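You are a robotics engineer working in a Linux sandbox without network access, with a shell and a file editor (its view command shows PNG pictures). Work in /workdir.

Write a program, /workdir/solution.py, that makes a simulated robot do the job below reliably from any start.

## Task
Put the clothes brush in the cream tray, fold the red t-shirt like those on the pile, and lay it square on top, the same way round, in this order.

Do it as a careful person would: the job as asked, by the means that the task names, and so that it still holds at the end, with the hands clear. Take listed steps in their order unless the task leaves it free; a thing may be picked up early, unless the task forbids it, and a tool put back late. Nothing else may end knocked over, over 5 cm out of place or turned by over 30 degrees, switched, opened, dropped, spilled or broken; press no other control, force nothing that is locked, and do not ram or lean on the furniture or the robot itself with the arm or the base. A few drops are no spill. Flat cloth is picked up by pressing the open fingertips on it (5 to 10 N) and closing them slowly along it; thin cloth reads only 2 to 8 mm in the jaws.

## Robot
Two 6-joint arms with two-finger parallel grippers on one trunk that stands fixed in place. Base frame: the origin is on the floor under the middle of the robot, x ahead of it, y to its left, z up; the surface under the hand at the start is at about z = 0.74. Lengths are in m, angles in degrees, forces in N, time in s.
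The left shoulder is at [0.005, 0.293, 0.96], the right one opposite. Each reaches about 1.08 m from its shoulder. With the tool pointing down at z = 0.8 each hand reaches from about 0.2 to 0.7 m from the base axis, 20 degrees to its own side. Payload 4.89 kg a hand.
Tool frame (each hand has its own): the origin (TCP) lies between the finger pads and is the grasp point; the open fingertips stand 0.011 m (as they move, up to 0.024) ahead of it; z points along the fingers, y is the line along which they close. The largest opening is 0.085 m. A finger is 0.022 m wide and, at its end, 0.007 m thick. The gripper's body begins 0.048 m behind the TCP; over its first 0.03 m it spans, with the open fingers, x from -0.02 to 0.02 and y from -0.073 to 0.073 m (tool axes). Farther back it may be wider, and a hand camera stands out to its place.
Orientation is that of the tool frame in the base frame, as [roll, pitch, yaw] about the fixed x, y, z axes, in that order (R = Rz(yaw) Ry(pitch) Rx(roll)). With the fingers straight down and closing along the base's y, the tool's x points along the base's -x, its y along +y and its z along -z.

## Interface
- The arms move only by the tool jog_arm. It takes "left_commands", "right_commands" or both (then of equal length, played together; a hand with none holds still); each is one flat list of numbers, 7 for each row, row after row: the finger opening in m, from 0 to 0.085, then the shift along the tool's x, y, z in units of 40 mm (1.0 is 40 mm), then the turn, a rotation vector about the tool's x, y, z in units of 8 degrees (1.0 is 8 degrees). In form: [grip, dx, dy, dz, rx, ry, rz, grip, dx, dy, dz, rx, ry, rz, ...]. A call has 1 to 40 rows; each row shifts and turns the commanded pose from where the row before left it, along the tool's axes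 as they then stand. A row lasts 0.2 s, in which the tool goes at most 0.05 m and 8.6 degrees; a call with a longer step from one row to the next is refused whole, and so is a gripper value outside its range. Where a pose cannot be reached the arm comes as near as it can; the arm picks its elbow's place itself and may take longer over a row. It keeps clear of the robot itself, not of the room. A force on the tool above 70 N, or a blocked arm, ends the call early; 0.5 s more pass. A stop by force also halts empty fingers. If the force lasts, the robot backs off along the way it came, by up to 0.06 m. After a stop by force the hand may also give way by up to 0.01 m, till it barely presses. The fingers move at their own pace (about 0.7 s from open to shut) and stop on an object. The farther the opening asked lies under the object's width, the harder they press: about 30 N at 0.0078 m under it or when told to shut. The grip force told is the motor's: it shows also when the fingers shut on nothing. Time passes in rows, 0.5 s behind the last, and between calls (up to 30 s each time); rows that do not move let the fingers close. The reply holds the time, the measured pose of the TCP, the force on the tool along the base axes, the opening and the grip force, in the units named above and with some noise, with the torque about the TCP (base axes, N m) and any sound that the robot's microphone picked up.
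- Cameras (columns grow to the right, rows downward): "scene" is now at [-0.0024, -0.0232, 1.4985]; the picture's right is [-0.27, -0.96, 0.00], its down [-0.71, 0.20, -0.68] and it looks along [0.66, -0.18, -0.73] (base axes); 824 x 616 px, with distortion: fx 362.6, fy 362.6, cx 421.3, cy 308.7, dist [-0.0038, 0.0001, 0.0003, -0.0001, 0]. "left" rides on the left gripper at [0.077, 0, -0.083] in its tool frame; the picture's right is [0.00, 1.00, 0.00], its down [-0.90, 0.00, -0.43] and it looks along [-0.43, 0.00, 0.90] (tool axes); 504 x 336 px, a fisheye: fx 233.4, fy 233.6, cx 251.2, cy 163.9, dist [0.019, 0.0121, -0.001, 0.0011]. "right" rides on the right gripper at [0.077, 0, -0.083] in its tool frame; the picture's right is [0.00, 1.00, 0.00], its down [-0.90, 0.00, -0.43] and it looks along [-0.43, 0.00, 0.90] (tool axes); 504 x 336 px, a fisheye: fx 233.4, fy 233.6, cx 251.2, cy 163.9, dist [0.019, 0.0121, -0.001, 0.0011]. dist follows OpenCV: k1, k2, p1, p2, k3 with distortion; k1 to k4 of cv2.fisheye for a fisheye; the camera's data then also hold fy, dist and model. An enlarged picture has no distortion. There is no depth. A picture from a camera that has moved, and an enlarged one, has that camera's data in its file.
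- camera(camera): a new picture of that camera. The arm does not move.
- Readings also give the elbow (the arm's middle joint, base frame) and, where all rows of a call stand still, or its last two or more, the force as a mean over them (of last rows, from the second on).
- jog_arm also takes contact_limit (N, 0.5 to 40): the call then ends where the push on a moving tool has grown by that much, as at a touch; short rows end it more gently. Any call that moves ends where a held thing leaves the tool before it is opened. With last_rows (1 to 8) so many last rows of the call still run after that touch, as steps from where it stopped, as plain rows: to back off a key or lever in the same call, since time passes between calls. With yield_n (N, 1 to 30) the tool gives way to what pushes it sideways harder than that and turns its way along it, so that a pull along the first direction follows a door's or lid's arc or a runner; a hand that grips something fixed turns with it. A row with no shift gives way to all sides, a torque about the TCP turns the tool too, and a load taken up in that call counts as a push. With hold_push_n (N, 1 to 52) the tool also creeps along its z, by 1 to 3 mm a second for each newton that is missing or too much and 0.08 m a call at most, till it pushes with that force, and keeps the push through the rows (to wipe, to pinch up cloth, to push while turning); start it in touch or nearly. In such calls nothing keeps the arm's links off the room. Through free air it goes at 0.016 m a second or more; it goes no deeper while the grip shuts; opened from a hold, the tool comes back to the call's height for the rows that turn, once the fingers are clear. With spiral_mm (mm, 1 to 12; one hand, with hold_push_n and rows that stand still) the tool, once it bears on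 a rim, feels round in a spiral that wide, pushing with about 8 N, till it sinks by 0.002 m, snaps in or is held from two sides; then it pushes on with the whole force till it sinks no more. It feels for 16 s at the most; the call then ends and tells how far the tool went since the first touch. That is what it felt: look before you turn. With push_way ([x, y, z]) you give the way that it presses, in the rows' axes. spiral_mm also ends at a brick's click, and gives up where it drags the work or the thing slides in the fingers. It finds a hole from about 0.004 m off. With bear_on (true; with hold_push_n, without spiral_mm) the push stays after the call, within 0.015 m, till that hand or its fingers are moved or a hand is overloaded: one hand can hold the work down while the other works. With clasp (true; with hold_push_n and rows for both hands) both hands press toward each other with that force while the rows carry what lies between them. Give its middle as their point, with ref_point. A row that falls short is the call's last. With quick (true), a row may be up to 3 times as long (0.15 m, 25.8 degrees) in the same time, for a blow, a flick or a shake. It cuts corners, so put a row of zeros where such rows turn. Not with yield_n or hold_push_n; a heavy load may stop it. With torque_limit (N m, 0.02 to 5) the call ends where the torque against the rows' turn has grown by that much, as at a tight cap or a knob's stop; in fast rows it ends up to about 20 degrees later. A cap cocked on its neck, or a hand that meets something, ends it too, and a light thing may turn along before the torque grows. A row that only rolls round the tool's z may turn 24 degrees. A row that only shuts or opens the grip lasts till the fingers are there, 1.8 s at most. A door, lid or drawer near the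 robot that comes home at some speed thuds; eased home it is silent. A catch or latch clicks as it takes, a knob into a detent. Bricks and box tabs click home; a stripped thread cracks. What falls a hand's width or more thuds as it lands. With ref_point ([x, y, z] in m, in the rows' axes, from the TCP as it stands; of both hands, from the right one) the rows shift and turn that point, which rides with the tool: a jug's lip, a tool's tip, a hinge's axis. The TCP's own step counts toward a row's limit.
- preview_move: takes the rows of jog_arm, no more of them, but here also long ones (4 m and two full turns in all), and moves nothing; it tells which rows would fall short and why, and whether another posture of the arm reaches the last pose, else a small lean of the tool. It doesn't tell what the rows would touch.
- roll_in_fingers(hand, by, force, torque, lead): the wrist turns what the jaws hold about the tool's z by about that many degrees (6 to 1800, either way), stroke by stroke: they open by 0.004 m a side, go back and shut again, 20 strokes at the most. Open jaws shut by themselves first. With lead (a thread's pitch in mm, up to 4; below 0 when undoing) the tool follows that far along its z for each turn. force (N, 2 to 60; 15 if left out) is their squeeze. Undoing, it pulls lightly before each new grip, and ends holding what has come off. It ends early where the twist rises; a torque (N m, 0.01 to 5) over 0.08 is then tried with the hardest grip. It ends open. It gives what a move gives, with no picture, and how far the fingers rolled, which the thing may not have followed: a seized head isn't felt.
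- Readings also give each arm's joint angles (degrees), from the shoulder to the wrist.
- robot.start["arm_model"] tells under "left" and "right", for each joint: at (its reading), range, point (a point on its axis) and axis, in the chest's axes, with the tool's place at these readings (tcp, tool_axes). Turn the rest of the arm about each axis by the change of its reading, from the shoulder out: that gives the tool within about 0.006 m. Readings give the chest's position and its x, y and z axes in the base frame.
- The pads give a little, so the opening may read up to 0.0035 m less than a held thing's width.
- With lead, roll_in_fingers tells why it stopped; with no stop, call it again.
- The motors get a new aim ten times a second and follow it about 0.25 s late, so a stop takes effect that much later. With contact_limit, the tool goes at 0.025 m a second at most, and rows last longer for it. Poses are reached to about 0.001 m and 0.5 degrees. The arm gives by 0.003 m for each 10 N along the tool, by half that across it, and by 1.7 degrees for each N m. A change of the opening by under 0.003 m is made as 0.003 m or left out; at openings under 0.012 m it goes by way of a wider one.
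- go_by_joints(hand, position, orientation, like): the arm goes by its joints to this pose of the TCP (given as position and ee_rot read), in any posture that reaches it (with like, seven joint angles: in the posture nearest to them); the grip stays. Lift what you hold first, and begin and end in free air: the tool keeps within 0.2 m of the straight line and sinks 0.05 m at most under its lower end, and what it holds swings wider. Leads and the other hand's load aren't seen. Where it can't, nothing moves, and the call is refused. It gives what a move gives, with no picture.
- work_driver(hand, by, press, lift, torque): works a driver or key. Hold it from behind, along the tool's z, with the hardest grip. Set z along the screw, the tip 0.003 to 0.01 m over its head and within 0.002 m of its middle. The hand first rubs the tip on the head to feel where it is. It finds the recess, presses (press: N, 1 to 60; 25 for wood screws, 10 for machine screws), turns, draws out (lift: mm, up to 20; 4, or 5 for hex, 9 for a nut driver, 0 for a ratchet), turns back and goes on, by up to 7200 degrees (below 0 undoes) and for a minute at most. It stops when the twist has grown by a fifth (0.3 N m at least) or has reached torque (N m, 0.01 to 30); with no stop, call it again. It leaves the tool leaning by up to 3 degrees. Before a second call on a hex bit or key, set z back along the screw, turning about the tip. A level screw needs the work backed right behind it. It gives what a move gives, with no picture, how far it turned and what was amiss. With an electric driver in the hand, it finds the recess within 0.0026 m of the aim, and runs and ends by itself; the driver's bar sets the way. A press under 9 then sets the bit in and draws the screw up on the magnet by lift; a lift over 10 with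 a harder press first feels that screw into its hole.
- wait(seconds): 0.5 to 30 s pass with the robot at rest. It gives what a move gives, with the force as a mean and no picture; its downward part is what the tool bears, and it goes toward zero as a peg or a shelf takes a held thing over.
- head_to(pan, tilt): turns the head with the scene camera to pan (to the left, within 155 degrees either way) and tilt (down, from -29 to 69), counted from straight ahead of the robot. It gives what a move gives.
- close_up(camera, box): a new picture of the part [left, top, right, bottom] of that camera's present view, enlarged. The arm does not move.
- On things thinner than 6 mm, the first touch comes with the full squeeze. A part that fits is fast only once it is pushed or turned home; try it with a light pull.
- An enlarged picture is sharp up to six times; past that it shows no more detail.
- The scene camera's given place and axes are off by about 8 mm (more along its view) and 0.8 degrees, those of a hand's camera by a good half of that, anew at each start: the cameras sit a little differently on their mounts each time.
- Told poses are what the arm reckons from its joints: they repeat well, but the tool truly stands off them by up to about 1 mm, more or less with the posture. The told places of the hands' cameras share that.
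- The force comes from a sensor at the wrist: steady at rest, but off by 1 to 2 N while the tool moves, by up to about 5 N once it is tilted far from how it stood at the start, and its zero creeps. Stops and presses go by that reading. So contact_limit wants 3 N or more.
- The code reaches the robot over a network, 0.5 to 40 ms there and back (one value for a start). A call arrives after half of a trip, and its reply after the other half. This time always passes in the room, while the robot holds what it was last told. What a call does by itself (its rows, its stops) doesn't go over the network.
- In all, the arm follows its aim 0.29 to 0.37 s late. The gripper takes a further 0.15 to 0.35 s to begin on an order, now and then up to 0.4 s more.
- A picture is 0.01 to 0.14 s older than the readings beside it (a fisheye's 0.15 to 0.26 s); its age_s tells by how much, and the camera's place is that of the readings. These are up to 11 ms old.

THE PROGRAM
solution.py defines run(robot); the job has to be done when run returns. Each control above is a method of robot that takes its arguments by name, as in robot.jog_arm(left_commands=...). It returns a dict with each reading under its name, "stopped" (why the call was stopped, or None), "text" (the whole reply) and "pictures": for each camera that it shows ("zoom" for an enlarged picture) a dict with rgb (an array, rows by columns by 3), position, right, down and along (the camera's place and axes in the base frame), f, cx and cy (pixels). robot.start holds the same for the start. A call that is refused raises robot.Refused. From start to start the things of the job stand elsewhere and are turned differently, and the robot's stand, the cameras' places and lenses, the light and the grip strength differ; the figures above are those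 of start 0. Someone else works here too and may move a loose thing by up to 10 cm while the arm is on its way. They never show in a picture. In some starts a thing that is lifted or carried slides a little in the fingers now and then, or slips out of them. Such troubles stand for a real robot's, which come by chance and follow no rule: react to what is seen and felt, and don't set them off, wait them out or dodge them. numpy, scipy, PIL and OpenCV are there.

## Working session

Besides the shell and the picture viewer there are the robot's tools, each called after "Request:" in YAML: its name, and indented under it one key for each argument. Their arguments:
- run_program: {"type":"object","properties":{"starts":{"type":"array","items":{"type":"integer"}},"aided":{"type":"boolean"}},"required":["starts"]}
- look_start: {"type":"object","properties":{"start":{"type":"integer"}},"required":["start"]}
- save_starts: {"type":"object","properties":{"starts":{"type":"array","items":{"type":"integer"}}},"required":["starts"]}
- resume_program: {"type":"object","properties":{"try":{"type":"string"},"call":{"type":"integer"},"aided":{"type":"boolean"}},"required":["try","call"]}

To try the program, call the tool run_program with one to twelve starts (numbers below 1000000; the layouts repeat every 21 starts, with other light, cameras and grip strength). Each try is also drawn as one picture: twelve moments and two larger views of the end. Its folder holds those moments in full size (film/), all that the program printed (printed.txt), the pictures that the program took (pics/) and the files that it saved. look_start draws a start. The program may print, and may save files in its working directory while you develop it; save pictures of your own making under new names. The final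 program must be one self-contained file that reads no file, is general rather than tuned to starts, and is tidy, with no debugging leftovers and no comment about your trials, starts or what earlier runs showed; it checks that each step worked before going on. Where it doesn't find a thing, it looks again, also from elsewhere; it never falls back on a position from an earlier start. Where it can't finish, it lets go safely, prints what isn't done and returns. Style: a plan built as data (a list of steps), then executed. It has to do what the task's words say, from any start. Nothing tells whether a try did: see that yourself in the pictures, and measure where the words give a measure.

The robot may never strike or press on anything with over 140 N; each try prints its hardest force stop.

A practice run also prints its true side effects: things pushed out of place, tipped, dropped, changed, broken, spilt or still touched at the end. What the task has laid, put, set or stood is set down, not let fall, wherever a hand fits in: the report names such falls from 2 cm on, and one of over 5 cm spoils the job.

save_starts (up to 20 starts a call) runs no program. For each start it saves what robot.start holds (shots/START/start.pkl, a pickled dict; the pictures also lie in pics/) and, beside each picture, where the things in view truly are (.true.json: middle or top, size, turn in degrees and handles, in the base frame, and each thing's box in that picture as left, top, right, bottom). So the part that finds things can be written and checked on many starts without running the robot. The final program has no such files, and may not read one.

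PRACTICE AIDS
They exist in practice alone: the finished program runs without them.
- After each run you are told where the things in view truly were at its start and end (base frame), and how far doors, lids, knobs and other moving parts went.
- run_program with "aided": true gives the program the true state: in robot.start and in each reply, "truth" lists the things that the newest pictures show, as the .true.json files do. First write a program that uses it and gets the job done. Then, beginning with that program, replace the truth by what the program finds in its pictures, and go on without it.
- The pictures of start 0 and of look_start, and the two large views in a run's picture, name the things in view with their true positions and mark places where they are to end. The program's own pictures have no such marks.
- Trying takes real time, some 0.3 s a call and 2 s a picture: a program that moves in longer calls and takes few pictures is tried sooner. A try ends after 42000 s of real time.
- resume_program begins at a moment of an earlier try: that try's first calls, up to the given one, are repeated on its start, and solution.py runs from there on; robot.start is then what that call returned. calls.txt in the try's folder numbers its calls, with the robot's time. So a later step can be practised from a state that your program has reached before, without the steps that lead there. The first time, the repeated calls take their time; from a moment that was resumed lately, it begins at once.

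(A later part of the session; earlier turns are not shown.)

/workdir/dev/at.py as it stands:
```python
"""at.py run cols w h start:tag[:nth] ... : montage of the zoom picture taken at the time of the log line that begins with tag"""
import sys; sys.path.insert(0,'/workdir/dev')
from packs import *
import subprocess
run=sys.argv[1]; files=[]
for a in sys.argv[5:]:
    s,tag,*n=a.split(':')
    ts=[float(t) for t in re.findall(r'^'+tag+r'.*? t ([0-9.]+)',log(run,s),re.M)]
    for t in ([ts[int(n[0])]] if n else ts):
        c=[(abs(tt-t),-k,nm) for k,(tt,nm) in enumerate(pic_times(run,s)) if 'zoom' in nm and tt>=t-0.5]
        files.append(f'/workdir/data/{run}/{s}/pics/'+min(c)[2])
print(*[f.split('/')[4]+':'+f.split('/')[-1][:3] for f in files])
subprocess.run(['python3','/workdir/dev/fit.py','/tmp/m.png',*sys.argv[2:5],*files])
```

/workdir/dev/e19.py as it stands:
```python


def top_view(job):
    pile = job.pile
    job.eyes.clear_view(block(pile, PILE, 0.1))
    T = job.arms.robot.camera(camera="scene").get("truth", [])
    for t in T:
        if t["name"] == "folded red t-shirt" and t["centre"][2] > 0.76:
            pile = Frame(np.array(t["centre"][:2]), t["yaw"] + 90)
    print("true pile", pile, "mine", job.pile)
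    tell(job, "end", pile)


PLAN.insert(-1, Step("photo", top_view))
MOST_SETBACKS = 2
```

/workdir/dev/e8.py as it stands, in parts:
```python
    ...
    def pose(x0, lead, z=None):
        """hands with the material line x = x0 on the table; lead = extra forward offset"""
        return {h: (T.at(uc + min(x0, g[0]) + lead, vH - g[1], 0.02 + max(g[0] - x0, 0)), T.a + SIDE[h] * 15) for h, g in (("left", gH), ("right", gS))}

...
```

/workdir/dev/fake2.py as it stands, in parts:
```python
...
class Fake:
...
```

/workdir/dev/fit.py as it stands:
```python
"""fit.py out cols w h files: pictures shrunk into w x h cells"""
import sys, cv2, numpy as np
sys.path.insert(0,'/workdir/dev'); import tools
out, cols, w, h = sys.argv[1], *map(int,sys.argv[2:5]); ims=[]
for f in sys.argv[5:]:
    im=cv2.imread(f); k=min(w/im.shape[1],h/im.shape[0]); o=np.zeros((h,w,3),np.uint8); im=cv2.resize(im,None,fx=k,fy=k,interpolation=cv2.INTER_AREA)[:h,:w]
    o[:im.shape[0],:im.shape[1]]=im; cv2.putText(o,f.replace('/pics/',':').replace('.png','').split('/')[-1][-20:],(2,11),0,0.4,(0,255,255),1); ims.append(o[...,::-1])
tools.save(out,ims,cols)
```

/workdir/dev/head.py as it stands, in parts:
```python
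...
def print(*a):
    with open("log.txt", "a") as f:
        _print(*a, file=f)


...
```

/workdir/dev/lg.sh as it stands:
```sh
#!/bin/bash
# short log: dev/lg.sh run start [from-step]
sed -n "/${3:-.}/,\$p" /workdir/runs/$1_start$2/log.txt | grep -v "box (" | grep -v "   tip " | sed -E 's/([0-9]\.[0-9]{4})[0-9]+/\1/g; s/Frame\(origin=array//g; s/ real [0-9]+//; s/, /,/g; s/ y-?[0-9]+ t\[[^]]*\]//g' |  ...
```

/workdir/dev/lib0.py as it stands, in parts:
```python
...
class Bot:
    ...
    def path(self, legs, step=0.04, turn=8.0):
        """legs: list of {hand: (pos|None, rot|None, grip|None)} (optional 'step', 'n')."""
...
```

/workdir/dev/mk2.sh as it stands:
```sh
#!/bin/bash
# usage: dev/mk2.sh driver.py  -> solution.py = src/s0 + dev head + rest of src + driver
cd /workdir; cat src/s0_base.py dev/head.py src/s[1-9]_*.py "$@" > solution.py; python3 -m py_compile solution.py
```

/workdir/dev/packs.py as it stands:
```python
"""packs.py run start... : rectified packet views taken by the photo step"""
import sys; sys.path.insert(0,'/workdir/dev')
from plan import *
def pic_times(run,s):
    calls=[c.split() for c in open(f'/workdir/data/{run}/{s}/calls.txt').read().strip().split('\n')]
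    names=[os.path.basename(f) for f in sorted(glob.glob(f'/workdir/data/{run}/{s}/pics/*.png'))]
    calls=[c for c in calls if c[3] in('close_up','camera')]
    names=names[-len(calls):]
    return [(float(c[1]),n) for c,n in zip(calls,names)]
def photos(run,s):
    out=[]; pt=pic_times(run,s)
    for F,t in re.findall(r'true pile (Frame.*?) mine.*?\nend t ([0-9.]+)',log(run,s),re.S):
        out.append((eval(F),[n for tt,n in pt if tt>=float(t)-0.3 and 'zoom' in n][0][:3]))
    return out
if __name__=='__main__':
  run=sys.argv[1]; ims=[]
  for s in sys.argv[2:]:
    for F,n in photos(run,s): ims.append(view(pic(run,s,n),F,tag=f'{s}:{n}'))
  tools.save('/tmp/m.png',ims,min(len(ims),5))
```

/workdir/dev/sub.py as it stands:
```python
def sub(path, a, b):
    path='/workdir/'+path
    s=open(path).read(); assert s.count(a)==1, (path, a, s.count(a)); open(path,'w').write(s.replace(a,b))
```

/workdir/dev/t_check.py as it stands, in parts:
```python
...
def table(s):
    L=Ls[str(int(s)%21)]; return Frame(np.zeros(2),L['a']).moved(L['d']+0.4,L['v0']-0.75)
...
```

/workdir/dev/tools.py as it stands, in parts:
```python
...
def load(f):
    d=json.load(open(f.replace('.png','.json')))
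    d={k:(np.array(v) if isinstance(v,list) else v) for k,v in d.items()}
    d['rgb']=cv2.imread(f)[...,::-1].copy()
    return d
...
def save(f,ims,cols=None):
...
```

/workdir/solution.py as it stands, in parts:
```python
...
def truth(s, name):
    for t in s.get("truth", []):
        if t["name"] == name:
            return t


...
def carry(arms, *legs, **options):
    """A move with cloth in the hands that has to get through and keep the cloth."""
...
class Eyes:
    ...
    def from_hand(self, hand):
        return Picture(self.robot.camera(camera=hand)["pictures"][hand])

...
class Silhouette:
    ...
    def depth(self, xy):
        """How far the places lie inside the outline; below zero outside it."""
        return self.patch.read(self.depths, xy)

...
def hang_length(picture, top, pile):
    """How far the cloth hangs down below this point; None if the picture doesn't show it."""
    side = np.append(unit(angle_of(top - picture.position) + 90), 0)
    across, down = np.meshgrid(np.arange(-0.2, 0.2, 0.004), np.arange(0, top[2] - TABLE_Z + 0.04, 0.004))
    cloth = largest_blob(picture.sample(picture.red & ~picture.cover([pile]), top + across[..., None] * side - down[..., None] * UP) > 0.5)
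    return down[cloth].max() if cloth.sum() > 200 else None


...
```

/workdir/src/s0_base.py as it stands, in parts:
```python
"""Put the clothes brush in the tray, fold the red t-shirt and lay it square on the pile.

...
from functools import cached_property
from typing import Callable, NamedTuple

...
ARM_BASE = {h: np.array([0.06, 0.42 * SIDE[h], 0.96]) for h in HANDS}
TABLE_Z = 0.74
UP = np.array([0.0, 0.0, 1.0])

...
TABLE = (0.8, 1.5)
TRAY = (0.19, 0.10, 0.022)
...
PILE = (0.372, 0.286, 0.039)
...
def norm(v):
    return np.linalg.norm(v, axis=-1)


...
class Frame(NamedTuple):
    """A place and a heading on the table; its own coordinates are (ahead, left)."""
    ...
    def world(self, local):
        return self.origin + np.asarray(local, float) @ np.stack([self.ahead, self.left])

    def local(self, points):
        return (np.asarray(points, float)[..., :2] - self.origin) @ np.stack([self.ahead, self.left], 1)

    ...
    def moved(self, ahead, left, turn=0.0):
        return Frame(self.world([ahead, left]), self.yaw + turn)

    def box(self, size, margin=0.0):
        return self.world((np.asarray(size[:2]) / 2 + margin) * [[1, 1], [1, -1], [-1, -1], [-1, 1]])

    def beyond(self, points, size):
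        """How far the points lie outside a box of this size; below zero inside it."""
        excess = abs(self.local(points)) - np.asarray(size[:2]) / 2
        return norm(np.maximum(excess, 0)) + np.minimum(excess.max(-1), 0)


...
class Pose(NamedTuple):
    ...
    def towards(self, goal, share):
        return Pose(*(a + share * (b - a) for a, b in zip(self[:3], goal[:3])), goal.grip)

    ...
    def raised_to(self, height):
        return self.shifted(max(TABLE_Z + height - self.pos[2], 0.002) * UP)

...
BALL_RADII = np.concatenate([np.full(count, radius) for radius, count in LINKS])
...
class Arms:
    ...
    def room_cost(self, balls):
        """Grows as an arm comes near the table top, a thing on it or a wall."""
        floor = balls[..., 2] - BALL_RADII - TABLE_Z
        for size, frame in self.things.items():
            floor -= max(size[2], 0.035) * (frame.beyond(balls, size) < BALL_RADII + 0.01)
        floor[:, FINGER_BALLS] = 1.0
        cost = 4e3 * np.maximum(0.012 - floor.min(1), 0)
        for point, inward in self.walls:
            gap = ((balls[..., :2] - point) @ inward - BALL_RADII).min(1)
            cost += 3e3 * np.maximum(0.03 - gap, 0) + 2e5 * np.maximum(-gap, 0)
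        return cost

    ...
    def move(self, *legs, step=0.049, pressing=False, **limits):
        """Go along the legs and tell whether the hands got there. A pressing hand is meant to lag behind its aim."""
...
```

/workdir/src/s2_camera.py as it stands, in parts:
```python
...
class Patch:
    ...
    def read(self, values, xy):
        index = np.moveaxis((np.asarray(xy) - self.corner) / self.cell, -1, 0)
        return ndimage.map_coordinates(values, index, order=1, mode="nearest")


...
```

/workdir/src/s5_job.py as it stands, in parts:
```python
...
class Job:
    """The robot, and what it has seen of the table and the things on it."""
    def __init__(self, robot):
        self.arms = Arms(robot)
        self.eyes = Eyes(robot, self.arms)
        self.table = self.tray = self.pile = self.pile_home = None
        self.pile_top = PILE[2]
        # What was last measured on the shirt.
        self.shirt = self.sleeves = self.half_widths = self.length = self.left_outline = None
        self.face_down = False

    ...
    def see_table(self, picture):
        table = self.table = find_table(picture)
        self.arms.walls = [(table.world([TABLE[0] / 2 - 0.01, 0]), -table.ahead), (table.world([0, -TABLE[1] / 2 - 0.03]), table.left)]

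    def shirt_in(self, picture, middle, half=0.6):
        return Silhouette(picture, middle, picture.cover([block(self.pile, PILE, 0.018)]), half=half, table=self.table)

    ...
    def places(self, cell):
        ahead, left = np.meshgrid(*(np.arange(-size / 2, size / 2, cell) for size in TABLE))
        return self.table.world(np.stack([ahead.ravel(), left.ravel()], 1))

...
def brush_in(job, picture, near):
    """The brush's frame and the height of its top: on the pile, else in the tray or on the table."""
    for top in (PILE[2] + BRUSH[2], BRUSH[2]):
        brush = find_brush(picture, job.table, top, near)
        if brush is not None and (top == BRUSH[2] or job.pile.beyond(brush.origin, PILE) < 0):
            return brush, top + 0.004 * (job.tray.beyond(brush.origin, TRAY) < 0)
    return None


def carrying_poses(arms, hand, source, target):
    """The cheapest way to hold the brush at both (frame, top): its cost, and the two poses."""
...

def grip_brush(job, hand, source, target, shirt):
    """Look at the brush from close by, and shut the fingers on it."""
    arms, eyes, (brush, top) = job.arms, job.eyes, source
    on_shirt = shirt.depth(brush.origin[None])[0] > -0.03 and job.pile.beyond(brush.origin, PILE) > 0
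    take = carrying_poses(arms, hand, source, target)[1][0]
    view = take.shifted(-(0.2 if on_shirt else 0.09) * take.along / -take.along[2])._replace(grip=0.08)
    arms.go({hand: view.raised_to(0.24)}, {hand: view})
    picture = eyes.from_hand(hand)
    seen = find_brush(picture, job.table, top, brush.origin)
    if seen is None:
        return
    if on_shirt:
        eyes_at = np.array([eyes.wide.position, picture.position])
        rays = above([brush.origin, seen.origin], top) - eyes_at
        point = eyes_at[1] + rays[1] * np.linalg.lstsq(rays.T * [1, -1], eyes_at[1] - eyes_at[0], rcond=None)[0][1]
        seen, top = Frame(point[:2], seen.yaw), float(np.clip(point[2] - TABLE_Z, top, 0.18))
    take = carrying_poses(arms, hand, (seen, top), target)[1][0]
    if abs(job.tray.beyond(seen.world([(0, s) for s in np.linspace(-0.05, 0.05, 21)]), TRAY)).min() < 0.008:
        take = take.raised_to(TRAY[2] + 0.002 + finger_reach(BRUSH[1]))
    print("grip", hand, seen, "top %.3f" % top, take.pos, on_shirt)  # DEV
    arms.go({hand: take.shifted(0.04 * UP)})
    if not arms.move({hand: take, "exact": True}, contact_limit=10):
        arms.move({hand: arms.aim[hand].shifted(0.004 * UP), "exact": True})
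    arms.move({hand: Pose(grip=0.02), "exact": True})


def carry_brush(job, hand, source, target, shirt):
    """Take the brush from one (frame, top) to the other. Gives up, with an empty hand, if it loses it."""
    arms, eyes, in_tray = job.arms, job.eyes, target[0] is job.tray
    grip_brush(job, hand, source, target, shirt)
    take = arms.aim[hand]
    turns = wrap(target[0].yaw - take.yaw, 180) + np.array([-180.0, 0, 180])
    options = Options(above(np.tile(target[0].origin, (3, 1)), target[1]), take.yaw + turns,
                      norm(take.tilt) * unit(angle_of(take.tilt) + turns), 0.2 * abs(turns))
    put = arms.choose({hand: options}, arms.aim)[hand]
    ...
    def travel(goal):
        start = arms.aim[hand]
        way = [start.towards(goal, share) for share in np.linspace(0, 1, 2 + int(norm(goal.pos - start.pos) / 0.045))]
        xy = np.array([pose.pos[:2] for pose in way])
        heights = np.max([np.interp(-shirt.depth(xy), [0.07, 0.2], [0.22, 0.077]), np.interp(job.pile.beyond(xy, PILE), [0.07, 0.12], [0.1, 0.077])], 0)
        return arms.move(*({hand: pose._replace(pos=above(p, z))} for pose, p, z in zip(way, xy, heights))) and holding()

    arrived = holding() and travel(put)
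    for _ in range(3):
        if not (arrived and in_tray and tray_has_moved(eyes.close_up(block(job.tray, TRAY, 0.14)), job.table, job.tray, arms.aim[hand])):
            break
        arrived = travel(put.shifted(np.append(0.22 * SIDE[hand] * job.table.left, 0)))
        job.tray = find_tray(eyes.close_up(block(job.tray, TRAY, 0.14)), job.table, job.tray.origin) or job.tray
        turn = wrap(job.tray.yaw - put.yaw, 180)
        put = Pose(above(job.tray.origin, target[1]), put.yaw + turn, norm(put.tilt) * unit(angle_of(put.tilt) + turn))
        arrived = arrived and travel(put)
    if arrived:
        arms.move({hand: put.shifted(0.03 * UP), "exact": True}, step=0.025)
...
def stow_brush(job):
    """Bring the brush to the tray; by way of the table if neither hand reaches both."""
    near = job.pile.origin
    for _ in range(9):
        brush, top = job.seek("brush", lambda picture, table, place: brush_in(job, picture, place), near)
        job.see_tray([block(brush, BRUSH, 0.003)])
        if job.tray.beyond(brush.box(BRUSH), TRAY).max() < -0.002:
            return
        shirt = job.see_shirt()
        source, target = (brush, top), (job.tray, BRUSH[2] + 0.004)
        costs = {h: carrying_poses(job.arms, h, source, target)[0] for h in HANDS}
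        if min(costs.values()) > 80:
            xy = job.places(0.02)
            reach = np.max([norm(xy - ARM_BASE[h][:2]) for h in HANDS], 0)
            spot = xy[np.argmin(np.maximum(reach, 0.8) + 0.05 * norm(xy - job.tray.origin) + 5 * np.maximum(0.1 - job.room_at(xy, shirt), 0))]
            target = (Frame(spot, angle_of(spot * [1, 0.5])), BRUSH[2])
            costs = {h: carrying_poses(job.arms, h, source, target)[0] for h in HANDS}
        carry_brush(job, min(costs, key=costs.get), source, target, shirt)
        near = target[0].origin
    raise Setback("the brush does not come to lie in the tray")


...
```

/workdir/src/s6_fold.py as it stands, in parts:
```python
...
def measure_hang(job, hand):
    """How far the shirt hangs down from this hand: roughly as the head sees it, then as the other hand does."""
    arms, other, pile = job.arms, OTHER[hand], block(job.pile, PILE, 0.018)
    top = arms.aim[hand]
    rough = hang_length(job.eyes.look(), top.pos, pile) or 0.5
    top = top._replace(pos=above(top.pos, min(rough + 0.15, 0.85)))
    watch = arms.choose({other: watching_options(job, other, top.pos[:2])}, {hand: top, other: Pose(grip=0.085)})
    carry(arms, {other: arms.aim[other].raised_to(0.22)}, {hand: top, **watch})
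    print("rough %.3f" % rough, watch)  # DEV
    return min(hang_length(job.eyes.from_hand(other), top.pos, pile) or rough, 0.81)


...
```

View /workdir/runs/034_start61/film.png

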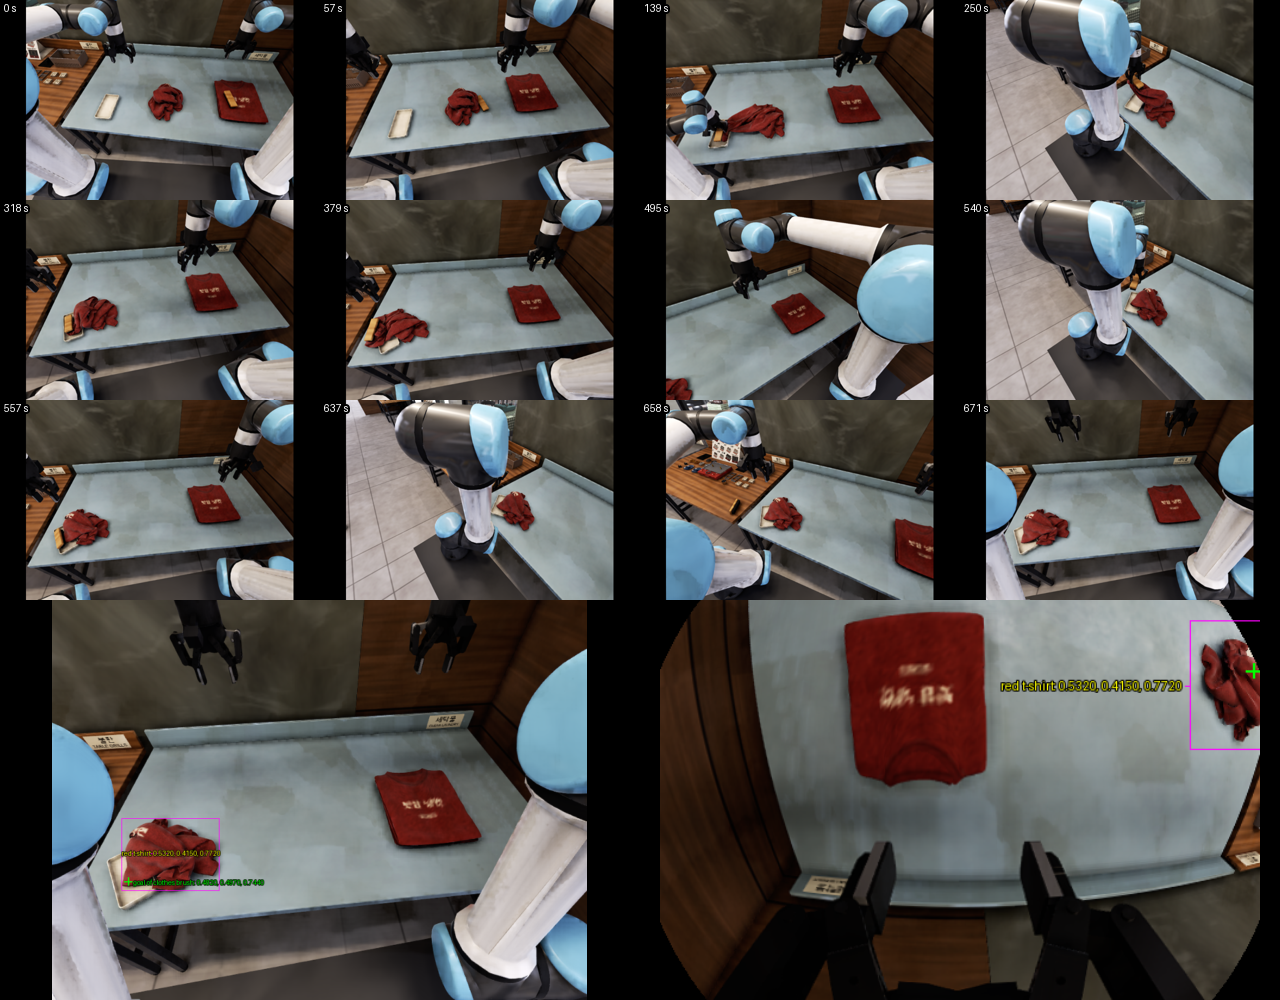

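```bash
cd /workdir && cat > dev/fl.sh <<'EOF'
r=$1; shift; for s in "$@"; do f=/workdir/data/$r/$s/log.txt; echo -n "$s: "; sed -n '/== open_out/,$p' $f | grep "^hang\|   lifted\|^taut\|Could\|^==\|^length\|^check " | sed -E "s/ t [0-9].*//; s/   lifted //; s/'left': /L/; s/'right': /R/; s/, [0-9.]+\)/)/g; s/[{}()]//g; s/ T .*//; s/^(length [0-9.]+).*/\1/; s/([LR])0\.00/\1/g; s/== (.)[a-z]*_?(.).*/\U\1\2/; s/Could not.*/FAIL/; s/hang 0/h/; s/taut 0/w/; s/overhang 0/o/; s/pleats 0/p/" | tr '\n' ' '; echo; grep -A1 "^end" $f | grep truth | sed -E 's/.*(\[[^]]*\])\] 0\.[0-9]+ (0\.[0-9]+)/     neck \1 top \2/; s/, /,/g; s/\b0\././g'; done
EOF
sh dev/fl.sh 034 45 46 47 48 51 54 55; python3 dev/at.py 034 4 380 250 47:diag.laid:0 47:flat.laid:0 47:diag.laid:2 47:flat.laid:2 48:flat.laid:0 48:flat.laid:1 48:halved:0 48:flat.laid:2
```

```text
45: OO h.524 L36 h.752 R44 w.744 LF L44, R4 w.508 FI L4, R4 w.475 CH length 0.370 CB DP FO L68, R68 w.270 TV CF check [-0.026  0.001] turn 8.0 overh.00000 p.000000 F  PP 
     neck [.177,.002,.041] top .812 [[-.174,.144],[-.178,-.144],[.159,-.141],[.157,.156]]
46: OO h.524 L44 h.764 R36 w.765 LF L48, R4 w.503 FI L36, R4 w.474 CH length 0.358 CB DP FO L64, R6 w.284 TV CF check [-0.038  0.008] turn -11.6 overh.00000 p.000063 F  PP 
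     neck [.168,.009,.041] top .836 [[.148,.151],[-.173,.139],[-.178,-.134],[.134,-.148]]
47: OO h.500 L45 h.712 R32 w.729 LF L51, R61 w.441 FAIL OO R35 h.632 L35 h.748 R4 w.719 LF L35, R45 w.492 FI L4, R4 w.473 CH length 0.368 CB DP FO L51, R64 w.260 TV CF check [-0.023 -0.002] turn 6.6 overh.00000 p.000000 F  FAIL MR OO R67 h.440 L4 h.696 R67 h.716 L4 w.713 LF L48, R4 w.507 FAIL PP 
     neck [.179,.005,.041] top .818 [[-.175,.138],[-.165,-.134],[.165,-.14],[.151,.157]]
48: OO h.468 L41 h.748 R48 w.760 LF L27, R36 w.502 FI L41, R53 w.497 FAIL OO h.592 R41 h.728 L36 w.745 LF L53, R44 w.606 FI L44, R44 w.459 CH length 0.347 FAIL OO R53 h.556 L36 h.744 R44 w.743 LF L44, R48 w.502 FI L36, R41 w.487 CH length 0.359 CB DP FO L68, R65 w.280 TV CF check [-0.024  0.008] turn -2.5 overh.00000 p.000000 F  PP 
     neck [.179,-.001,.041] top .815 [[.164,.152],[-.168,.139],[-.174,-.137],[.152,-.14]]
51: OO h.500 L48 h.788 R71 h.760 L41 w.759 LF L15, R48 w.513 FI L43, R36 w.469 CH length 0.368 CB DP FO L64, R64 w.275 TV CF check [-0.023  0.008] turn -3.3 overh.00000 p.000000 F  FAIL MR OO R71 h.468 L43 h.732 R52 w.704 LF L41, R36 w.492 FI L43, R43 w.472 CH length 0.374 CB DP FO L48, R64 w.269 TV CF check [-0.021  0.004] turn -0.4 overh.00000 p.000000 F  PP 
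     neck [.181,.013,.041] top .819 [[-.172,.144],[-.174,-.133],[.155,-.143],[.168,.138]]
     neck [.18,.002,.041] top .819 [[-.176,.145],[-.17,-.138],[.161,-.142],[.156,.148]]
54: OO h.500 L38 h.708 R58 w.642 LF L38, R38 w.477 FI L38, R38 w.474 CH length 0.360 CB DP FO L48, R64 w.269 TV CF check [-0.027  0.01 ] turn -0.9 overh.00000 p.000000 F  PP 
     neck [.164,.015,.041] top .823 [[.148,.163],[-.16,.144],[-.191,-.132],[.145,-.143]]
55: OO h.524 L4 h.748 R44 w.742 LF L28, R44 w.515 FI L32, R32 w.472 CH length 0.363 CB DP FO L64, R72 w.278 TV CF check [-0.022  0.003] turn 3.4 overh.00000 p.000000 F  PP 
     neck [.179,.01,.041] top .827 [[-.179,.138],[-.166,-.134],[.162,-.145],[.155,.152]]
47:109 47:126 47:279 47:291 48:129 48:190 48:202 48:260
```

View /tmp/m.png

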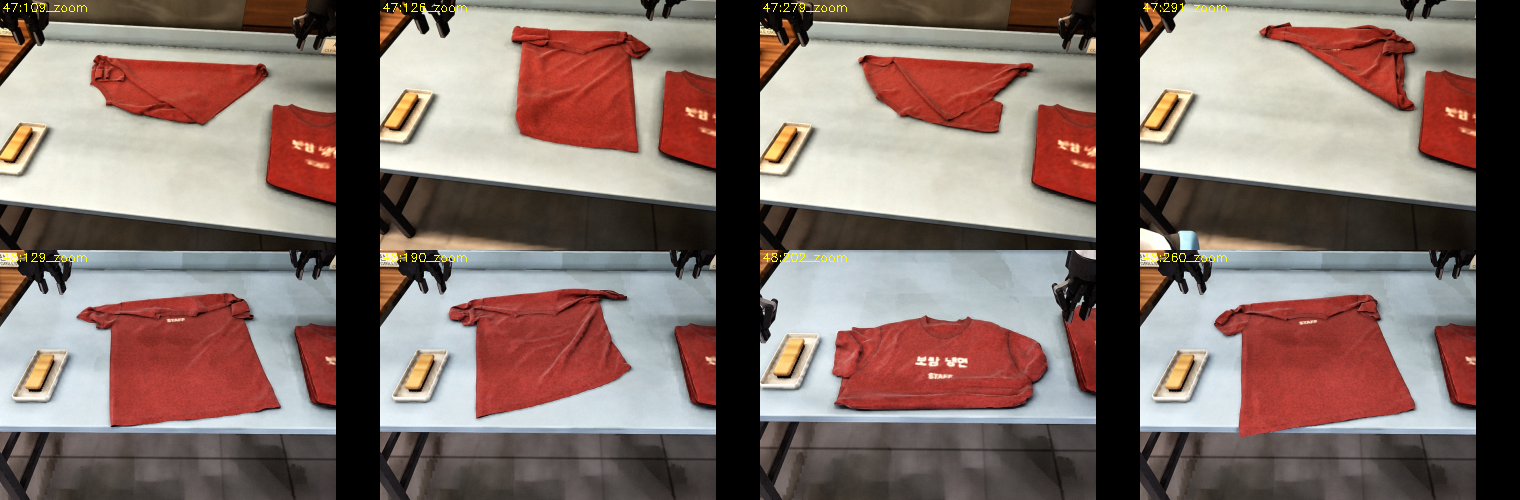

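```bash
cd /workdir && python3 dev/packs.py 034 46 55 54 47 48; W=210 sh dev/lg.sh 034 48 "== fold_in_half" | head -9; grep -h "   fit\|^sleeves" data/034/47/log.txt | sed -E 's/([0-9]\.[0-9]{3})[0-9]+/\1/g; s/, /,/g; s/\b0\././g' | cut -c1-170; grep -h -A1 "^diag laid" data/034/47/log.txt | grep truth | sed -E 's/, /,/g; s/\b0\././g'
```

```text
== fold_in_half 180.3
   site 91 ([ 0.549,-0.012]),yaw=-3.0)
pinch {'left': (-89,0,'z -0.0013',6.4,0.0041,28.2),'right': (91,0,'z -0.0013',9.1,0.0065,7.3)} 187.3
   lifted {'left': (0.0041,28.0),'right': (0.0053,3.4)}
taut 0.497 T 1.1 192.9
half hold w 0.497 T 1.1 t 192.9 | l [1.003,0.211,1.16] F[-0.1,-0.2,2.0] o0.0041 g27.7 | r [0.981,-0.285,1.162] F[-0.2,2.0,-0.5] o0.0 g22.3
     truth [[0.968,0.358,0.893],[1.011,0.121,0.742],[1.042,-0.002,0.741],[1.107,0.248,0.927],[1.086,0.313,0.774]] 0.12 1.153 
Could not fold the shirt in half: the right hand has lost the shirt.
failed t 198.4 | l [0.585,0.227,0.777] F[0.4,0.9,2.6] o0.0036 g27.7 | r [0.563,-0.252,0.779] F[-0.5,0.9,-0.6] o0.0 g22.8
   fit .027 shift -.076 [ .606 -.225] [.045 .229] [[-.362,.053],[.025,.366]] seen [.062 .145 .226 .305 .303 .291 .282 .26  .212 .141]
sleeves {'left': (array([1.049,.46 ]),-124.070),'right': (array([.746,.163]),-10.773)}
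   fit .020 shift -.062 [.538 .334] [ .068 -.228] [[.097,.326],[.418,-.043]] seen [.048 .126 .356 .392 .376 .357 .331 .299 .236 .115]
sleeves {'left': (array([.981,.44 ]),-71.013),'right': (array([.659,.07 ]),-10.203)}
   fit .030 shift -.104 [.523 .337] [ .115 -.227] [[.108,.322],[.402,-.085]] seen [.026 .113 .333 .326 .316 .299 .29  .235 .158 .04 ]
sleeves {'left': (array([1.014,.44 ]),-59.634),'right': (array([.714,.043]),-6.994)}
     truth [[.707,.003,.751],[.991,-.236,.756],[.741,.064,.741],[.935,.411,.762],[.835,.387,.742]] .52 .776 
     truth [[.773,.023,.748],[1.014,-.224,.749],[.619,-.032,.743],[1.018,.464,.751],[.749,.321,.742]] .62 .781 
     truth [[.714,.071,.76],[.997,-.211,.746],[.686,-.071,.741],[1.021,.476,.759],[.77,.283,.742]] .53 .782 
```

View /tmp/m.png

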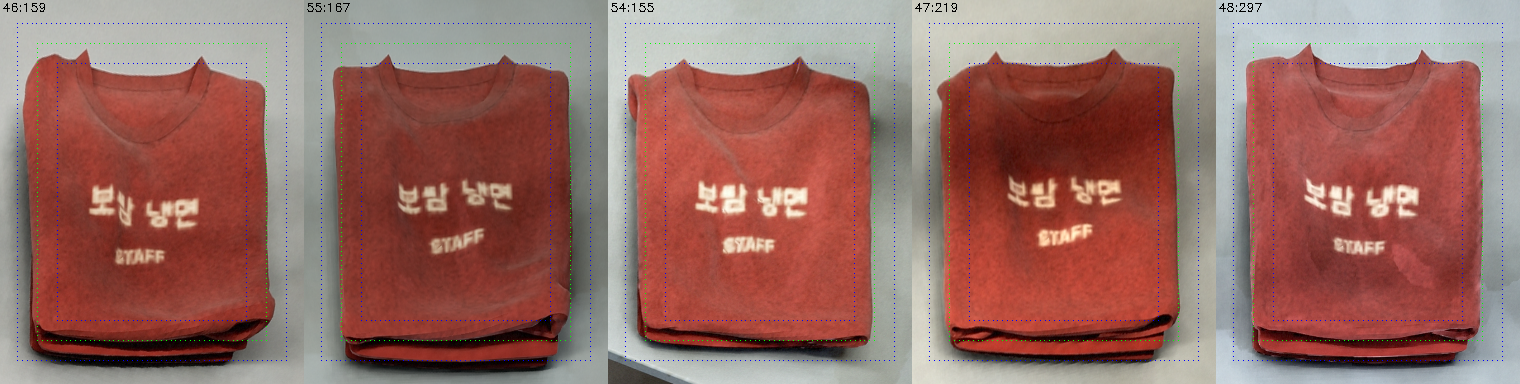

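```bash
cd /workdir && python3 - <<'EOF'
import re,glob
rows=[]
for f in sorted(glob.glob('data/03[34]/*/log.txt')):
    L=open(f).read().split('\n'); mx=0; R=[]
    for i,l in enumerate(L):
        if l.startswith('pinch'):
            p=eval(l[6:l.rindex('}')+1]); j=next(k for k in range(i,len(L)) if L[k].startswith('   lifted')); q=eval(L[j][10:])
            nxt=next((x for x in L[j:] if ' | l ' in x),'')
            for h in p:
                m=re.search(r'\| '+h[0]+r' .*? o([-0-9.]+) g([-0-9.]+)',nxt)
                R.append((p[h][3],p[h][4],p[h][5],*q[h],m and m.groups())); mx=max(mx,q[h][1])
    rows+=[(r[4],f[5:11],mx,r) for r in R]
rows.sort(key=lambda r:r[0]); print(len(rows))
for r in rows[:22]: print(r[1:])
EOF
```

```text
195
('033/52', 22.4, (9.3, 0.0046, 7.2, 0.0023, 2.8, ('0.003', '4.3')))
('034/54', 33.8, (9.3, 0.0064, 8.1, 0.0048, 3.3, ('0.0035', '33.9')))
('034/46', 31.7, (6.7, 0.0052, 4.5, 0.0048, 3.4, ('0.0029', '31.9')))
('034/48', 28.0, (9.1, 0.0065, 7.3, 0.0053, 3.4, ('0.0', '22.3')))
('034/48', 28.0, (5.8, 0.0053, 4.1, 0.0053, 3.6, ('0.0056', '5.3')))
('034/51', 28.1, (7.5, 0.0048, 4.7, 0.0043, 3.8, ('0.0043', '3.0')))
('034/55', 35.1, (5.3, 0.0032, 5.1, 0.0028, 3.8, ('0.0032', '4.7')))
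('033/56', 29.8, (6.7, 0.0048, 5.4, 0.0044, 4.0, ('0.0044', '3.9')))
('033/57', 21.5, (5.6, 0.0049, 4.5, 0.0043, 4.1, ('0.0029', '20.7')))
('033/57', 21.5, (5.8, 0.0049, 5.3, 0.0043, 4.3, ('0.0043', '4.9')))
('033/60', 39.3, (7.0, 0.0053, 7.2, 0.0044, 4.3, ('0.0048', '4.8')))
('034/51', 28.1, (7.7, 0.0048, 5.4, 0.0043, 4.3, ('0.0043', '4.1')))
('034/48', 28.0, (7.2, 0.0048, 4.8, 0.0044, 4.4, ('0.0048', '5.3')))
('033/43', 35.1, (5.3, 0.0028, 5.5, 0.0028, 4.6, ('0.0032', '7.1')))
('034/48', 28.0, (8.1, 0.0056, 5.2, 0.0048, 4.6, ('0.0048', '4.3')))
('033/52', 22.4, (6.6, 0.0068, 6.9, 0.0061, 4.8, ('0.0046', '21.6')))
('034/51', 28.1, (8.3, 0.0069, 8.5, 0.0052, 4.8, ('0.0043', '1.9')))
('034/51', 28.1, (7.2, 0.0052, 6.4, 0.0048, 5.0, ('0.0052', '6.2')))
('033/60', 39.3, (7.7, 0.0032, 6.5, 0.0028, 5.1, ('0.0028', '5.7')))
('034/47', 40.4, (7.4, 0.0048, 7.1, 0.0045, 5.1, ('0.0048', '5.8')))
('034/48', 28.0, (7.4, 0.0048, 6.2, 0.0044, 5.1, ('0.0044', '5.1')))
('033/50', 36.3, (7.9, 0.005, 5.6, 0.0043, 5.2, ('0.0043', '4.1')))
```

```bash
cd /workdir && cat dev/sites.py; wc -l dev/fake2.py dev/dry*.py; cat dev/dry*.py | head -90
```

```text
"""Dry run of the cloth stages with ideal perception; draws the sites."""
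import sys, os, json, runpy, numpy as np, cv2
sys.path.insert(0,'/workdir/dev'); os.chdir('/tmp')
import fake2
G={}; exec(open('/workdir/solution.py').read(),G)
globals().update({k:G[k] for k in ('Frame','unit','HANDS','PILE','TRAY','TABLE','SIDE')})
Ls=json.load(open('/workdir/dev/layouts.json')); ims=[]
for i in sys.argv[1:]:
    L=Ls[i]; open('log.txt','w').close()
    r=fake2.Fake(int(i)); job=G['Job'](r); job.passes=2
    job.see_table(job.eyes.wide)
    job.tray=Frame(np.array(L['tray'][:2]),L['a']); job.pile=job.pile_home=Frame(np.array(L['pile']),L['pile_yaw'])
    im=np.full((200,310,3),255,np.uint8)
    def draw(P,c):
        q=job.table.local(P); cv2.polylines(im,[np.int32(np.c_[155-q[:,1]*200,85-q[:,0]*200])],True,c,1,cv2.LINE_AA)
    draw(job.table.box(TABLE),(0,0,0)); draw(job.tray.box(TRAY),(0,150,150)); draw(job.pile.box(PILE),(0,0,200))
    sites=[]; cols=[(200,200,200),(200,200,200),(0,180,0),(255,0,0),(200,0,200)]
    bs=job.best_site
    def best(outline,*a):
        s=bs(outline,*a); draw(s.world(outline),cols[len(sites)]); sites.append(s); return s
    job.best_site=best
    class S: points=np.zeros((1,2))
    G['tell']=lambda job,tag='',f=None: G['print']('--',tag,job.arms.reply['time'])
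    G['hang_length']=lambda *a:[0.6,0.78][len(sites)-1]
    job.shirt_in=lambda *a:S
    def take(job):
        p=G['truth'](r.start,'red t-shirt')['centre']; job.arms.move({'right':G['Pose']([p[0],p[1],1.04],20.,np.zeros(2),0.)}); job.arms.holding={'right'}
    G['take_up']=take
    G['find_tip']=lambda *a:(sites[-1].origin,sites[-1].yaw)
    G['find_sleeves']=lambda s,line,w:{'left':(line.world([-.12,.35]),line.yaw-75),'right':(line.world([-.44,0]),line.yaw)}
    G['square_up']=lambda s,f,st:(f,np.full((2,len(st)),.24))
    G['follow']=lambda s,f,o:f; S.patch=G['Patch']((0,0),.1,.01); S.depths=np.ones((20,20)); G['find_letters']=lambda *a:job.shirt.world(np.zeros((200,2)))
    S.extent=staticmethod(lambda *a:np.full(13,.363))
    def taut(self,most,f):
        self.width=0.75 if most>0.8 else 0.5 if most>0.7 else most-0.02
    G['Hold'].tauten=taut
    job.seek=lambda *a,**k:job.pile
    try:
        job.arms.things[TRAY]=job.tray; G['make_room'](job); draw(job.pile.box(PILE),(255,150,150))
        for st in ('open_out','lay_flat','fold_in_half','check_halved','draw_pile_near','fold_onto_pile'): G[st](job)
        draw(job.pile.box(PILE),(0,100,255)); ov=sites[-1].local(job.pile.box(PILE))[[0,3],1].round(2); G['print']('-- ov%.2f,%.2f'%tuple(ov)); G['push_pile_back'](job)
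    finally:
        T=open('log.txt').read().split('\n')
        out=[]; n={}
        for l in T:
            if '!!' in l: k=l.split()[1]; n[k]=n.get(k,0)+1
            elif l.startswith('--') or l.startswith('push') or 'site' in l:
                if n: out.append('!!'+str(n)); n={}
                out.append(' '.join(l.split()[:2]) if 'site' in l else l.split()[1] if l.startswith('--') else l)
        print(i,'t',round(r.t),'|'.join(out),n)
        open('log%s.txt'%i,'w').write('\n'.join(T))
    cv2.putText(im,i,(270,25),0,0.6,(0,0,0),1); ims.append(im[...,::-1])
import tools; tools.save('/tmp/m.png',ims,4)
  52 dev/fake2.py
  52 totalwc: 'dev/dry*.py': No such file or directory
cat: 'dev/dry*.py': No such file or directory
```

```bash
cd /workdir && cat dev/fake2.py; ls dev; cat shots/7/pics/000_scene.true.json | python3 -c "
import json,sys
for t in json.load(sys.stdin): print({k:v for k,v in t.items() if k in ('name','centre','size','yaw','top_z')})" 2>&1 | head; python3 dev/fit.py /tmp/m.png 1 700 520 shots/7/pics/000_scene.png
```

```text
"""Kinematics-only stand-in for catching errors before a slow run."""
import sys, os, pickle, json, runpy, time, numpy as np
from scipy.spatial.transform import Rotation as Rot
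G={}
exec(''.join(open('/workdir/dev/lib%d.py'%i).read() for i in range(5)),G)
class Refused(Exception): pass
class Fake:
    Refused=Refused
    def __init__(s,i):
        s.start=pickle.load(open(f'/workdir/shots/{i}/start.pkl','rb'))
        T={}
        for c in ['scene','left','right']:
            for t in json.load(open(f'/workdir/shots/{i}/pics/000_{c}.true.json'))['things']: T[t['name']]=t
        s.start['truth']=list(T.values()); s.st=dict(s.start); s.t=0
    def log(s,*a):
        with open('log.txt','a') as f: print(*a,file=f)
    def jog_arm(s,contact_limit=None,**kw):
        st=dict(s.st); st['stopped']=None
        tr={h:[(np.array(st[h+'_position']),Rot.from_euler('xyz',st[h+'_ee_rot'],degrees=True))] for h in ('left','right')}
        for h in ('left','right'):
            c=kw.get(h+'_commands')
            if c is None: continue
            c=np.array(c).reshape(-1,7); assert 1<=len(c)<=40
            if contact_limit and contact_limit<5: c=c[:max(1,len(c)//3)]; st['stopped']='the force on the tool changed'
            p=np.array(st[h+'_position']); R=Rot.from_euler('xyz',st[h+'_ee_rot'],degrees=True)
            for r in c:
                k=3 if kw.get('quick') else 1
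                assert np.linalg.norm(r[1:4])*0.04<=0.05*k and np.linalg.norm(r[4:])*8<=8.6*k and 0<=r[0]<=0.085, r
                p=p+R.apply(r[1:4]*0.04); R=R*Rot.from_rotvec(np.radians(r[4:]*8))
                q=G['ik'](h,p,R); tr[h].append((p,R))
                if q is None or q[1]>0.812 or q[0][2]>160 or abs(q[0][5])>172: s.log('   !! reach',h,p.round(2),q)
            st[h+'_position']=p.tolist(); st[h+'_ee_rot']=R.as_euler('xyz',degrees=True).tolist(); st[h+'_opening']=max(0.005,round(float(r[0]),3)); n=len(c)
            tipz=(p+R.apply([0,0,G['tip'](r[0])]))[2]-0.009*np.hypot(*R.apply([0,0,1.])[:2])
            st[h+'_wrist_force']=[0,0,round(max(0,(0.7435-tipz)*3300),1)]
        gs=[]
        for k in range(1,n+1):
            B=[G['body'](h,*tr[h][min(k,len(tr[h])-1)]) for h in tr]
            if B[0] is not None and B[1] is not None: gs.append((G['gap'](*B),k))
        if gs and min(gs)[0]<0.01: s.log('   !! arms',np.round(min(gs),3),'t',s.t,[tr[h][min(min(gs)[1],len(tr[h])-1)][0].round(2) for h in tr])
        s.t+=0.6+0.2*n; st['time']=round(s.t,1); s.st=st
        return st
    def camera(s,camera): return dict(s.start)
    def close_up(s,camera,box): return dict(s.start,pictures={'zoom':s.start['pictures'][camera]})
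    def head_to(s,pan,tilt): s.t+=1.1; return s.st
    def wait(s,seconds): return s.st
if __name__=='__main__':
    os.chdir('/tmp')
    for i in sys.argv[1:]:
        open('log.txt','w').close()
        print('--- start',i)
        try: runpy.run_path('/workdir/solution.py')['run'](Fake(int(i)))
        finally: print(open('log.txt').read())
at.py
br.sh
crop.py
ds.sh
e1.py
e10.py
e11.py
e12.py
e13.py
e14.py
e15.py
e16.py
e17.py
e18.py
e19.py
e2.py
e20.py
e21.py
e22.py
e23.py
e24.py
e3.py
e4.py
e5.py
e6.py
e7.py
e8.py
e9.py
fake.py
fake2.py
fit.py
fl.sh
head.py
keep.sh
lay.py
layouts.json
layouts.py
lg.sh
lib0.py
lib1.py
lib2.py
lib3.py
lib4.py
lib5.py
mk.sh
mk2.sh
mont.py
packs.py
plan.py
res.sh
restore.py
sites.py
sub.py
t_check.py
t_chk.py
t_feat.py
t_feat2.py
t_find.py
t_find2.py
t_print.py
t_set.py
t_top.py
t_track.py
tools.py
v.py
x.sh
Traceback (most recent call last):
  File "<string>", line 3, in <module>
    for t in json.load(sys.stdin): print({k:v for k,v in t.items() if k in ('name','centre','size','yaw','top_z')})
                                                         ^^^^^^^
AttributeError: 'str' object has no attribute 'items'
```

View /tmp/m.png

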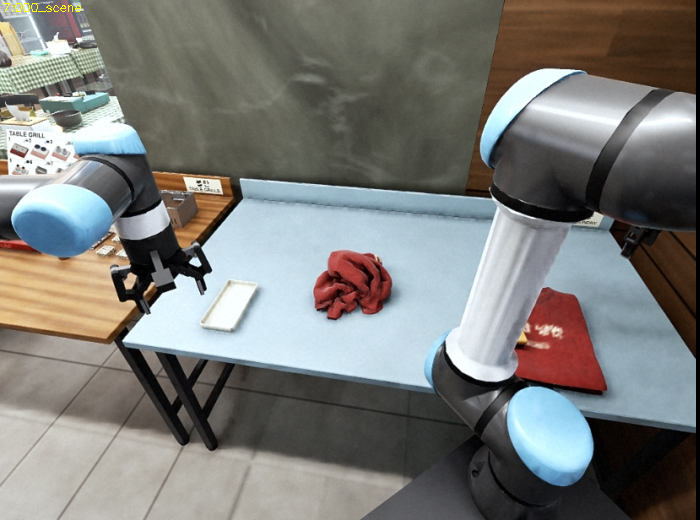

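```bash
cd /workdir && cat > /tmp/ed.py <<'EOF'
import sys; sys.path.insert(0,'/workdir/dev')
from sub import sub
B='src/s0_base.py'; J='src/s5_job.py'; F='src/s6_fold.py'
sub(B,'''"""Grows as an arm comes near the table top, a thing on it or a wall."""''','''"""Grows as an arm comes near the table top, a thing on it, a wall or the robot's trunk."""''')
sub(B,'''        for point, inward in self.walls:
            gap = ((balls[..., :2] - point) @ inward - BALL_RADII).min(1)
''','''        for distance in [(balls[..., :2] - point) @ inward for point, inward in self.walls] + [norm(balls[..., :2]) - TRUNK_RADIUS]:
            gap = (distance - BALL_RADII).min(1)
''')
sub(B,'TABLE_Z = 0.74\n','TRUNK_RADIUS = 0.17\nTABLE_Z = 0.74\n')
sub(F,'''    carry(arms, {other: arms.aim[other].raised_to(0.22)}, {hand: top, **watch})
    print("rough %.3f" % rough, watch)  # DEV
    return min(hang_length(job.eyes.from_hand(other), top.pos, pile) or rough, 0.81)''','''    arms.move({other: arms.aim[other].raised_to(0.22)}, {hand: top, **watch})
    print("rough %.3f" % rough, watch)  # DEV
    return min(hang_length(job.eyes.from_hand(other), arms.aim[hand].pos, pile) or rough, 0.81)''')
sub(J,'''def grip_brush(job, hand, source, target, shirt):
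    """Look at the brush from close by, and shut the fingers on it."""
    arms, eyes, (brush, top) = job.arms, job.eyes, source
    on_shirt = shirt.depth(brush.origin[None])[0] > -0.03 and job.pile.beyond(brush.origin, PILE) > 0
''','''def lies_on_shirt(job, brush, shirt):
    """Whether the fingers would meet loose cloth beside the brush."""
    return shirt.depth(brush.world([(0, 0.035), (0, -0.035)])).max() > -0.012 and job.pile.beyond(brush.origin, PILE) > 0


def way_round(job, hand, start, goal, shirt):
    """Places from the start to the goal that keep off the shirt and the table's edges, as far as the hand reaches."""
    shares, offsets = np.linspace(0, 1, 2 + int(norm(goal - start) / 0.04)), np.arange(-0.3, 0.31, 0.03)
    bulges = np.array([np.interp(shares, [0, 0.25, 0.75, 1], [0, a, b, 0]) for a in offsets for b in offsets])
    ways = start + shares[:, None] * (goal - start) + bulges[..., None] * job.table.ahead
    cost = 0.02 * abs(bulges) + np.clip(shirt.depth(ways) + 0.09, 0, 0.09) + 3 * np.maximum(job.table.beyond(ways, TABLE) + 0.1, 0)
    return ways[np.argmin((cost + 5 * np.maximum(norm(ways - ARM_BASE[hand][:2]) - 0.9, 0)).sum(1))]


def grip_brush(job, hand, source, target, shirt):
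    """Look at the brush from close by, and shut the fingers on it."""
    arms, eyes, (brush, top) = job.arms, job.eyes, source
    on_shirt = lies_on_shirt(job, brush, shirt)
''')
sub(J,'''        seen, top = Frame(point[:2], seen.yaw), float(np.clip(point[2] - TABLE_Z, top, 0.18))
    take = carrying_poses(arms, hand, (seen, top), target)[1][0]
''','''        # A high grip, at another place each time, leaves the cloth behind.
        seen, top = Frame(point[:2], seen.yaw).moved(next(job.grip_places), 0), float(np.clip(point[2] - TABLE_Z, top, 0.18)) + 0.009
    take = carrying_poses(arms, hand, (seen, top), target)[1][0]._replace(grip=0.06 if on_shirt else 0.08)
''')
sub(J,'''        way = [start.towards(goal, share) for share in np.linspace(0, 1, 2 + int(norm(goal.pos - start.pos) / 0.045))]
        xy = np.array([pose.pos[:2] for pose in way])
        heights = np.max([np.interp(-shirt.depth(xy), [0.07, 0.2], [0.22, 0.077])''','''        xy = way_round(job, hand, start.pos[:2], goal.pos[:2], shirt)
        way = [start.towards(goal, share) for share in np.linspace(0, 1, len(xy))]
        heights = np.max([np.interp(-shirt.depth(xy), [-0.03, 0.08], [0.22, 0.077])''')
sub(J,'''        if min(costs.values()) > 80:
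            xy = job.places(0.02)
''','''        if min(costs.values()) > 80 or lies_on_shirt(job, brush, shirt):
            xy = job.places(0.02)
''')
sub(J,'0.05 * norm(xy - job.tray.origin) + 5','0.05 * norm(xy - brush.origin) + 5')
sub(J,'by way of the table if neither hand reaches both."""','by way of the bare table if it lies on the shirt or neither hand reaches both."""')
sub(J,'''        self.pile_top = PILE[2]
''','''        self.pile_top = PILE[2]
        self.grip_places = cycle([0.0, 0.03, -0.03])
''')
sub(B,'from typing','from itertools import cycle\nfrom typing')
EOF
python3 /tmp/ed.py; sh dev/mk2.sh dev/e19.py
cat > dev/t_way.py <<'EOF'
"""Dry run of the brush stage with true places; draws the ways."""
import sys, os, json, numpy as np, cv2
sys.path.insert(0,'/workdir/dev'); os.chdir('/tmp')
import fake2, tools
G={}; exec(open('/workdir/solution.py').read(),G)
globals().update({k:v for k,v in G.items() if k!='print'})
Ls=json.load(open('/workdir/dev/layouts.json')); ims=[]
for i in sys.argv[1:]:
    L=Ls[i]; open('log.txt','w').close()
    r=fake2.Fake(int(i)); job=Job(r); job.see_table(job.eyes.wide)
    job.tray=Frame(np.array(L['tray'][:2]),L['a']); job.pile=Frame(np.array(L['pile']),L['pile_yaw'])
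    job.arms.things={TRAY:job.tray,PILE:job.pile}
    im=np.full((170,310,3),255,np.uint8)
    def px(P): q=job.table.local(P); return np.int32(np.c_[155-q[:,1]*200,85-q[:,0]*200])
    def draw(P,c,closed=True): cv2.polylines(im,[px(P)],closed,c,1,cv2.LINE_AA)
    draw(job.table.box(TABLE),(0,0,0)); draw(job.tray.box(TRAY),(0,150,150)); draw(job.pile.box(PILE),(0,0,200))
    shirt=job.shirt_in(job.eyes.wide,job.table.origin,0.85); q=px(shirt.points); im[q[:,1].clip(0,169),q[:,0].clip(0,309)]=(150,150,255)
    job.see_shirt=lambda:shirt; job.see_tray=lambda *a:None
    t=truth(r.start,'clothes brush'); st={'b':(Frame(np.array(t['centre'][:2]),t['yaw']+90) if t else job.pile.moved(-.04,.07,10),0.069)}
    job.seek=lambda *a:st['b']; G['find_brush']=lambda *a:st['b'][0]; G['tray_has_moved']=lambda *a:False
    job.arms.opening=lambda h:0.042
    def wr(job,hand,*a):
        w=way_round(job,hand,*a); draw(w,(255,0,0) if hand=='left' else (0,160,0),False); return w
    G['way_round']=wr
    def cb(job,hand,s,t,sh): carry_brush(job,hand,s,t,sh); st['b']=t
    G['carry_brush']=cb
    try: stow_brush(job)
    except Setback as e: print(i,e)
    print(i,round(r.t),open('log.txt').read().count('!!'),end='; ')
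    cv2.putText(im,i,(270,25),0,0.6,(0,0,0),1); ims.append(im[...,::-1])
tools.save('/tmp/m.png',ims,5)
EOF
python3 dev/t_way.py $(seq 0 19); grep -h -A1 "^hang" data/034/45/log.txt | head -0; python3 -c "
import json
print([ (t['top_z'],t.get('size')) for t in json.load(open('/workdir/shots/5/pics/000_scene.true.json'))['things'] if t['name']=='red t-shirt'])"
```

```text
0 18 0; 1 26 0; 2 25 0; 3 the brush does not come to lie in the tray
3 78 0; 4 25 0; 5 26 0; 6 23 0; 7 13 0; 8 the brush does not come to lie in the tray
8 78 0; 9 the brush does not come to lie in the tray
9 78 0; 10 26 0; 11 26 0; 12 16 0; 13 the brush does not come to lie in the tray
13 79 0; 14 the brush does not come to lie in the tray
14 78 0; 15 the brush does not come to lie in the tray
15 78 0; 16 24 0; 17 16 0; 18 the brush does not come to lie in the tray
18 77 0; 19 the brush does not come to lie in the tray
19 78 0; [(0.881, None)]
```

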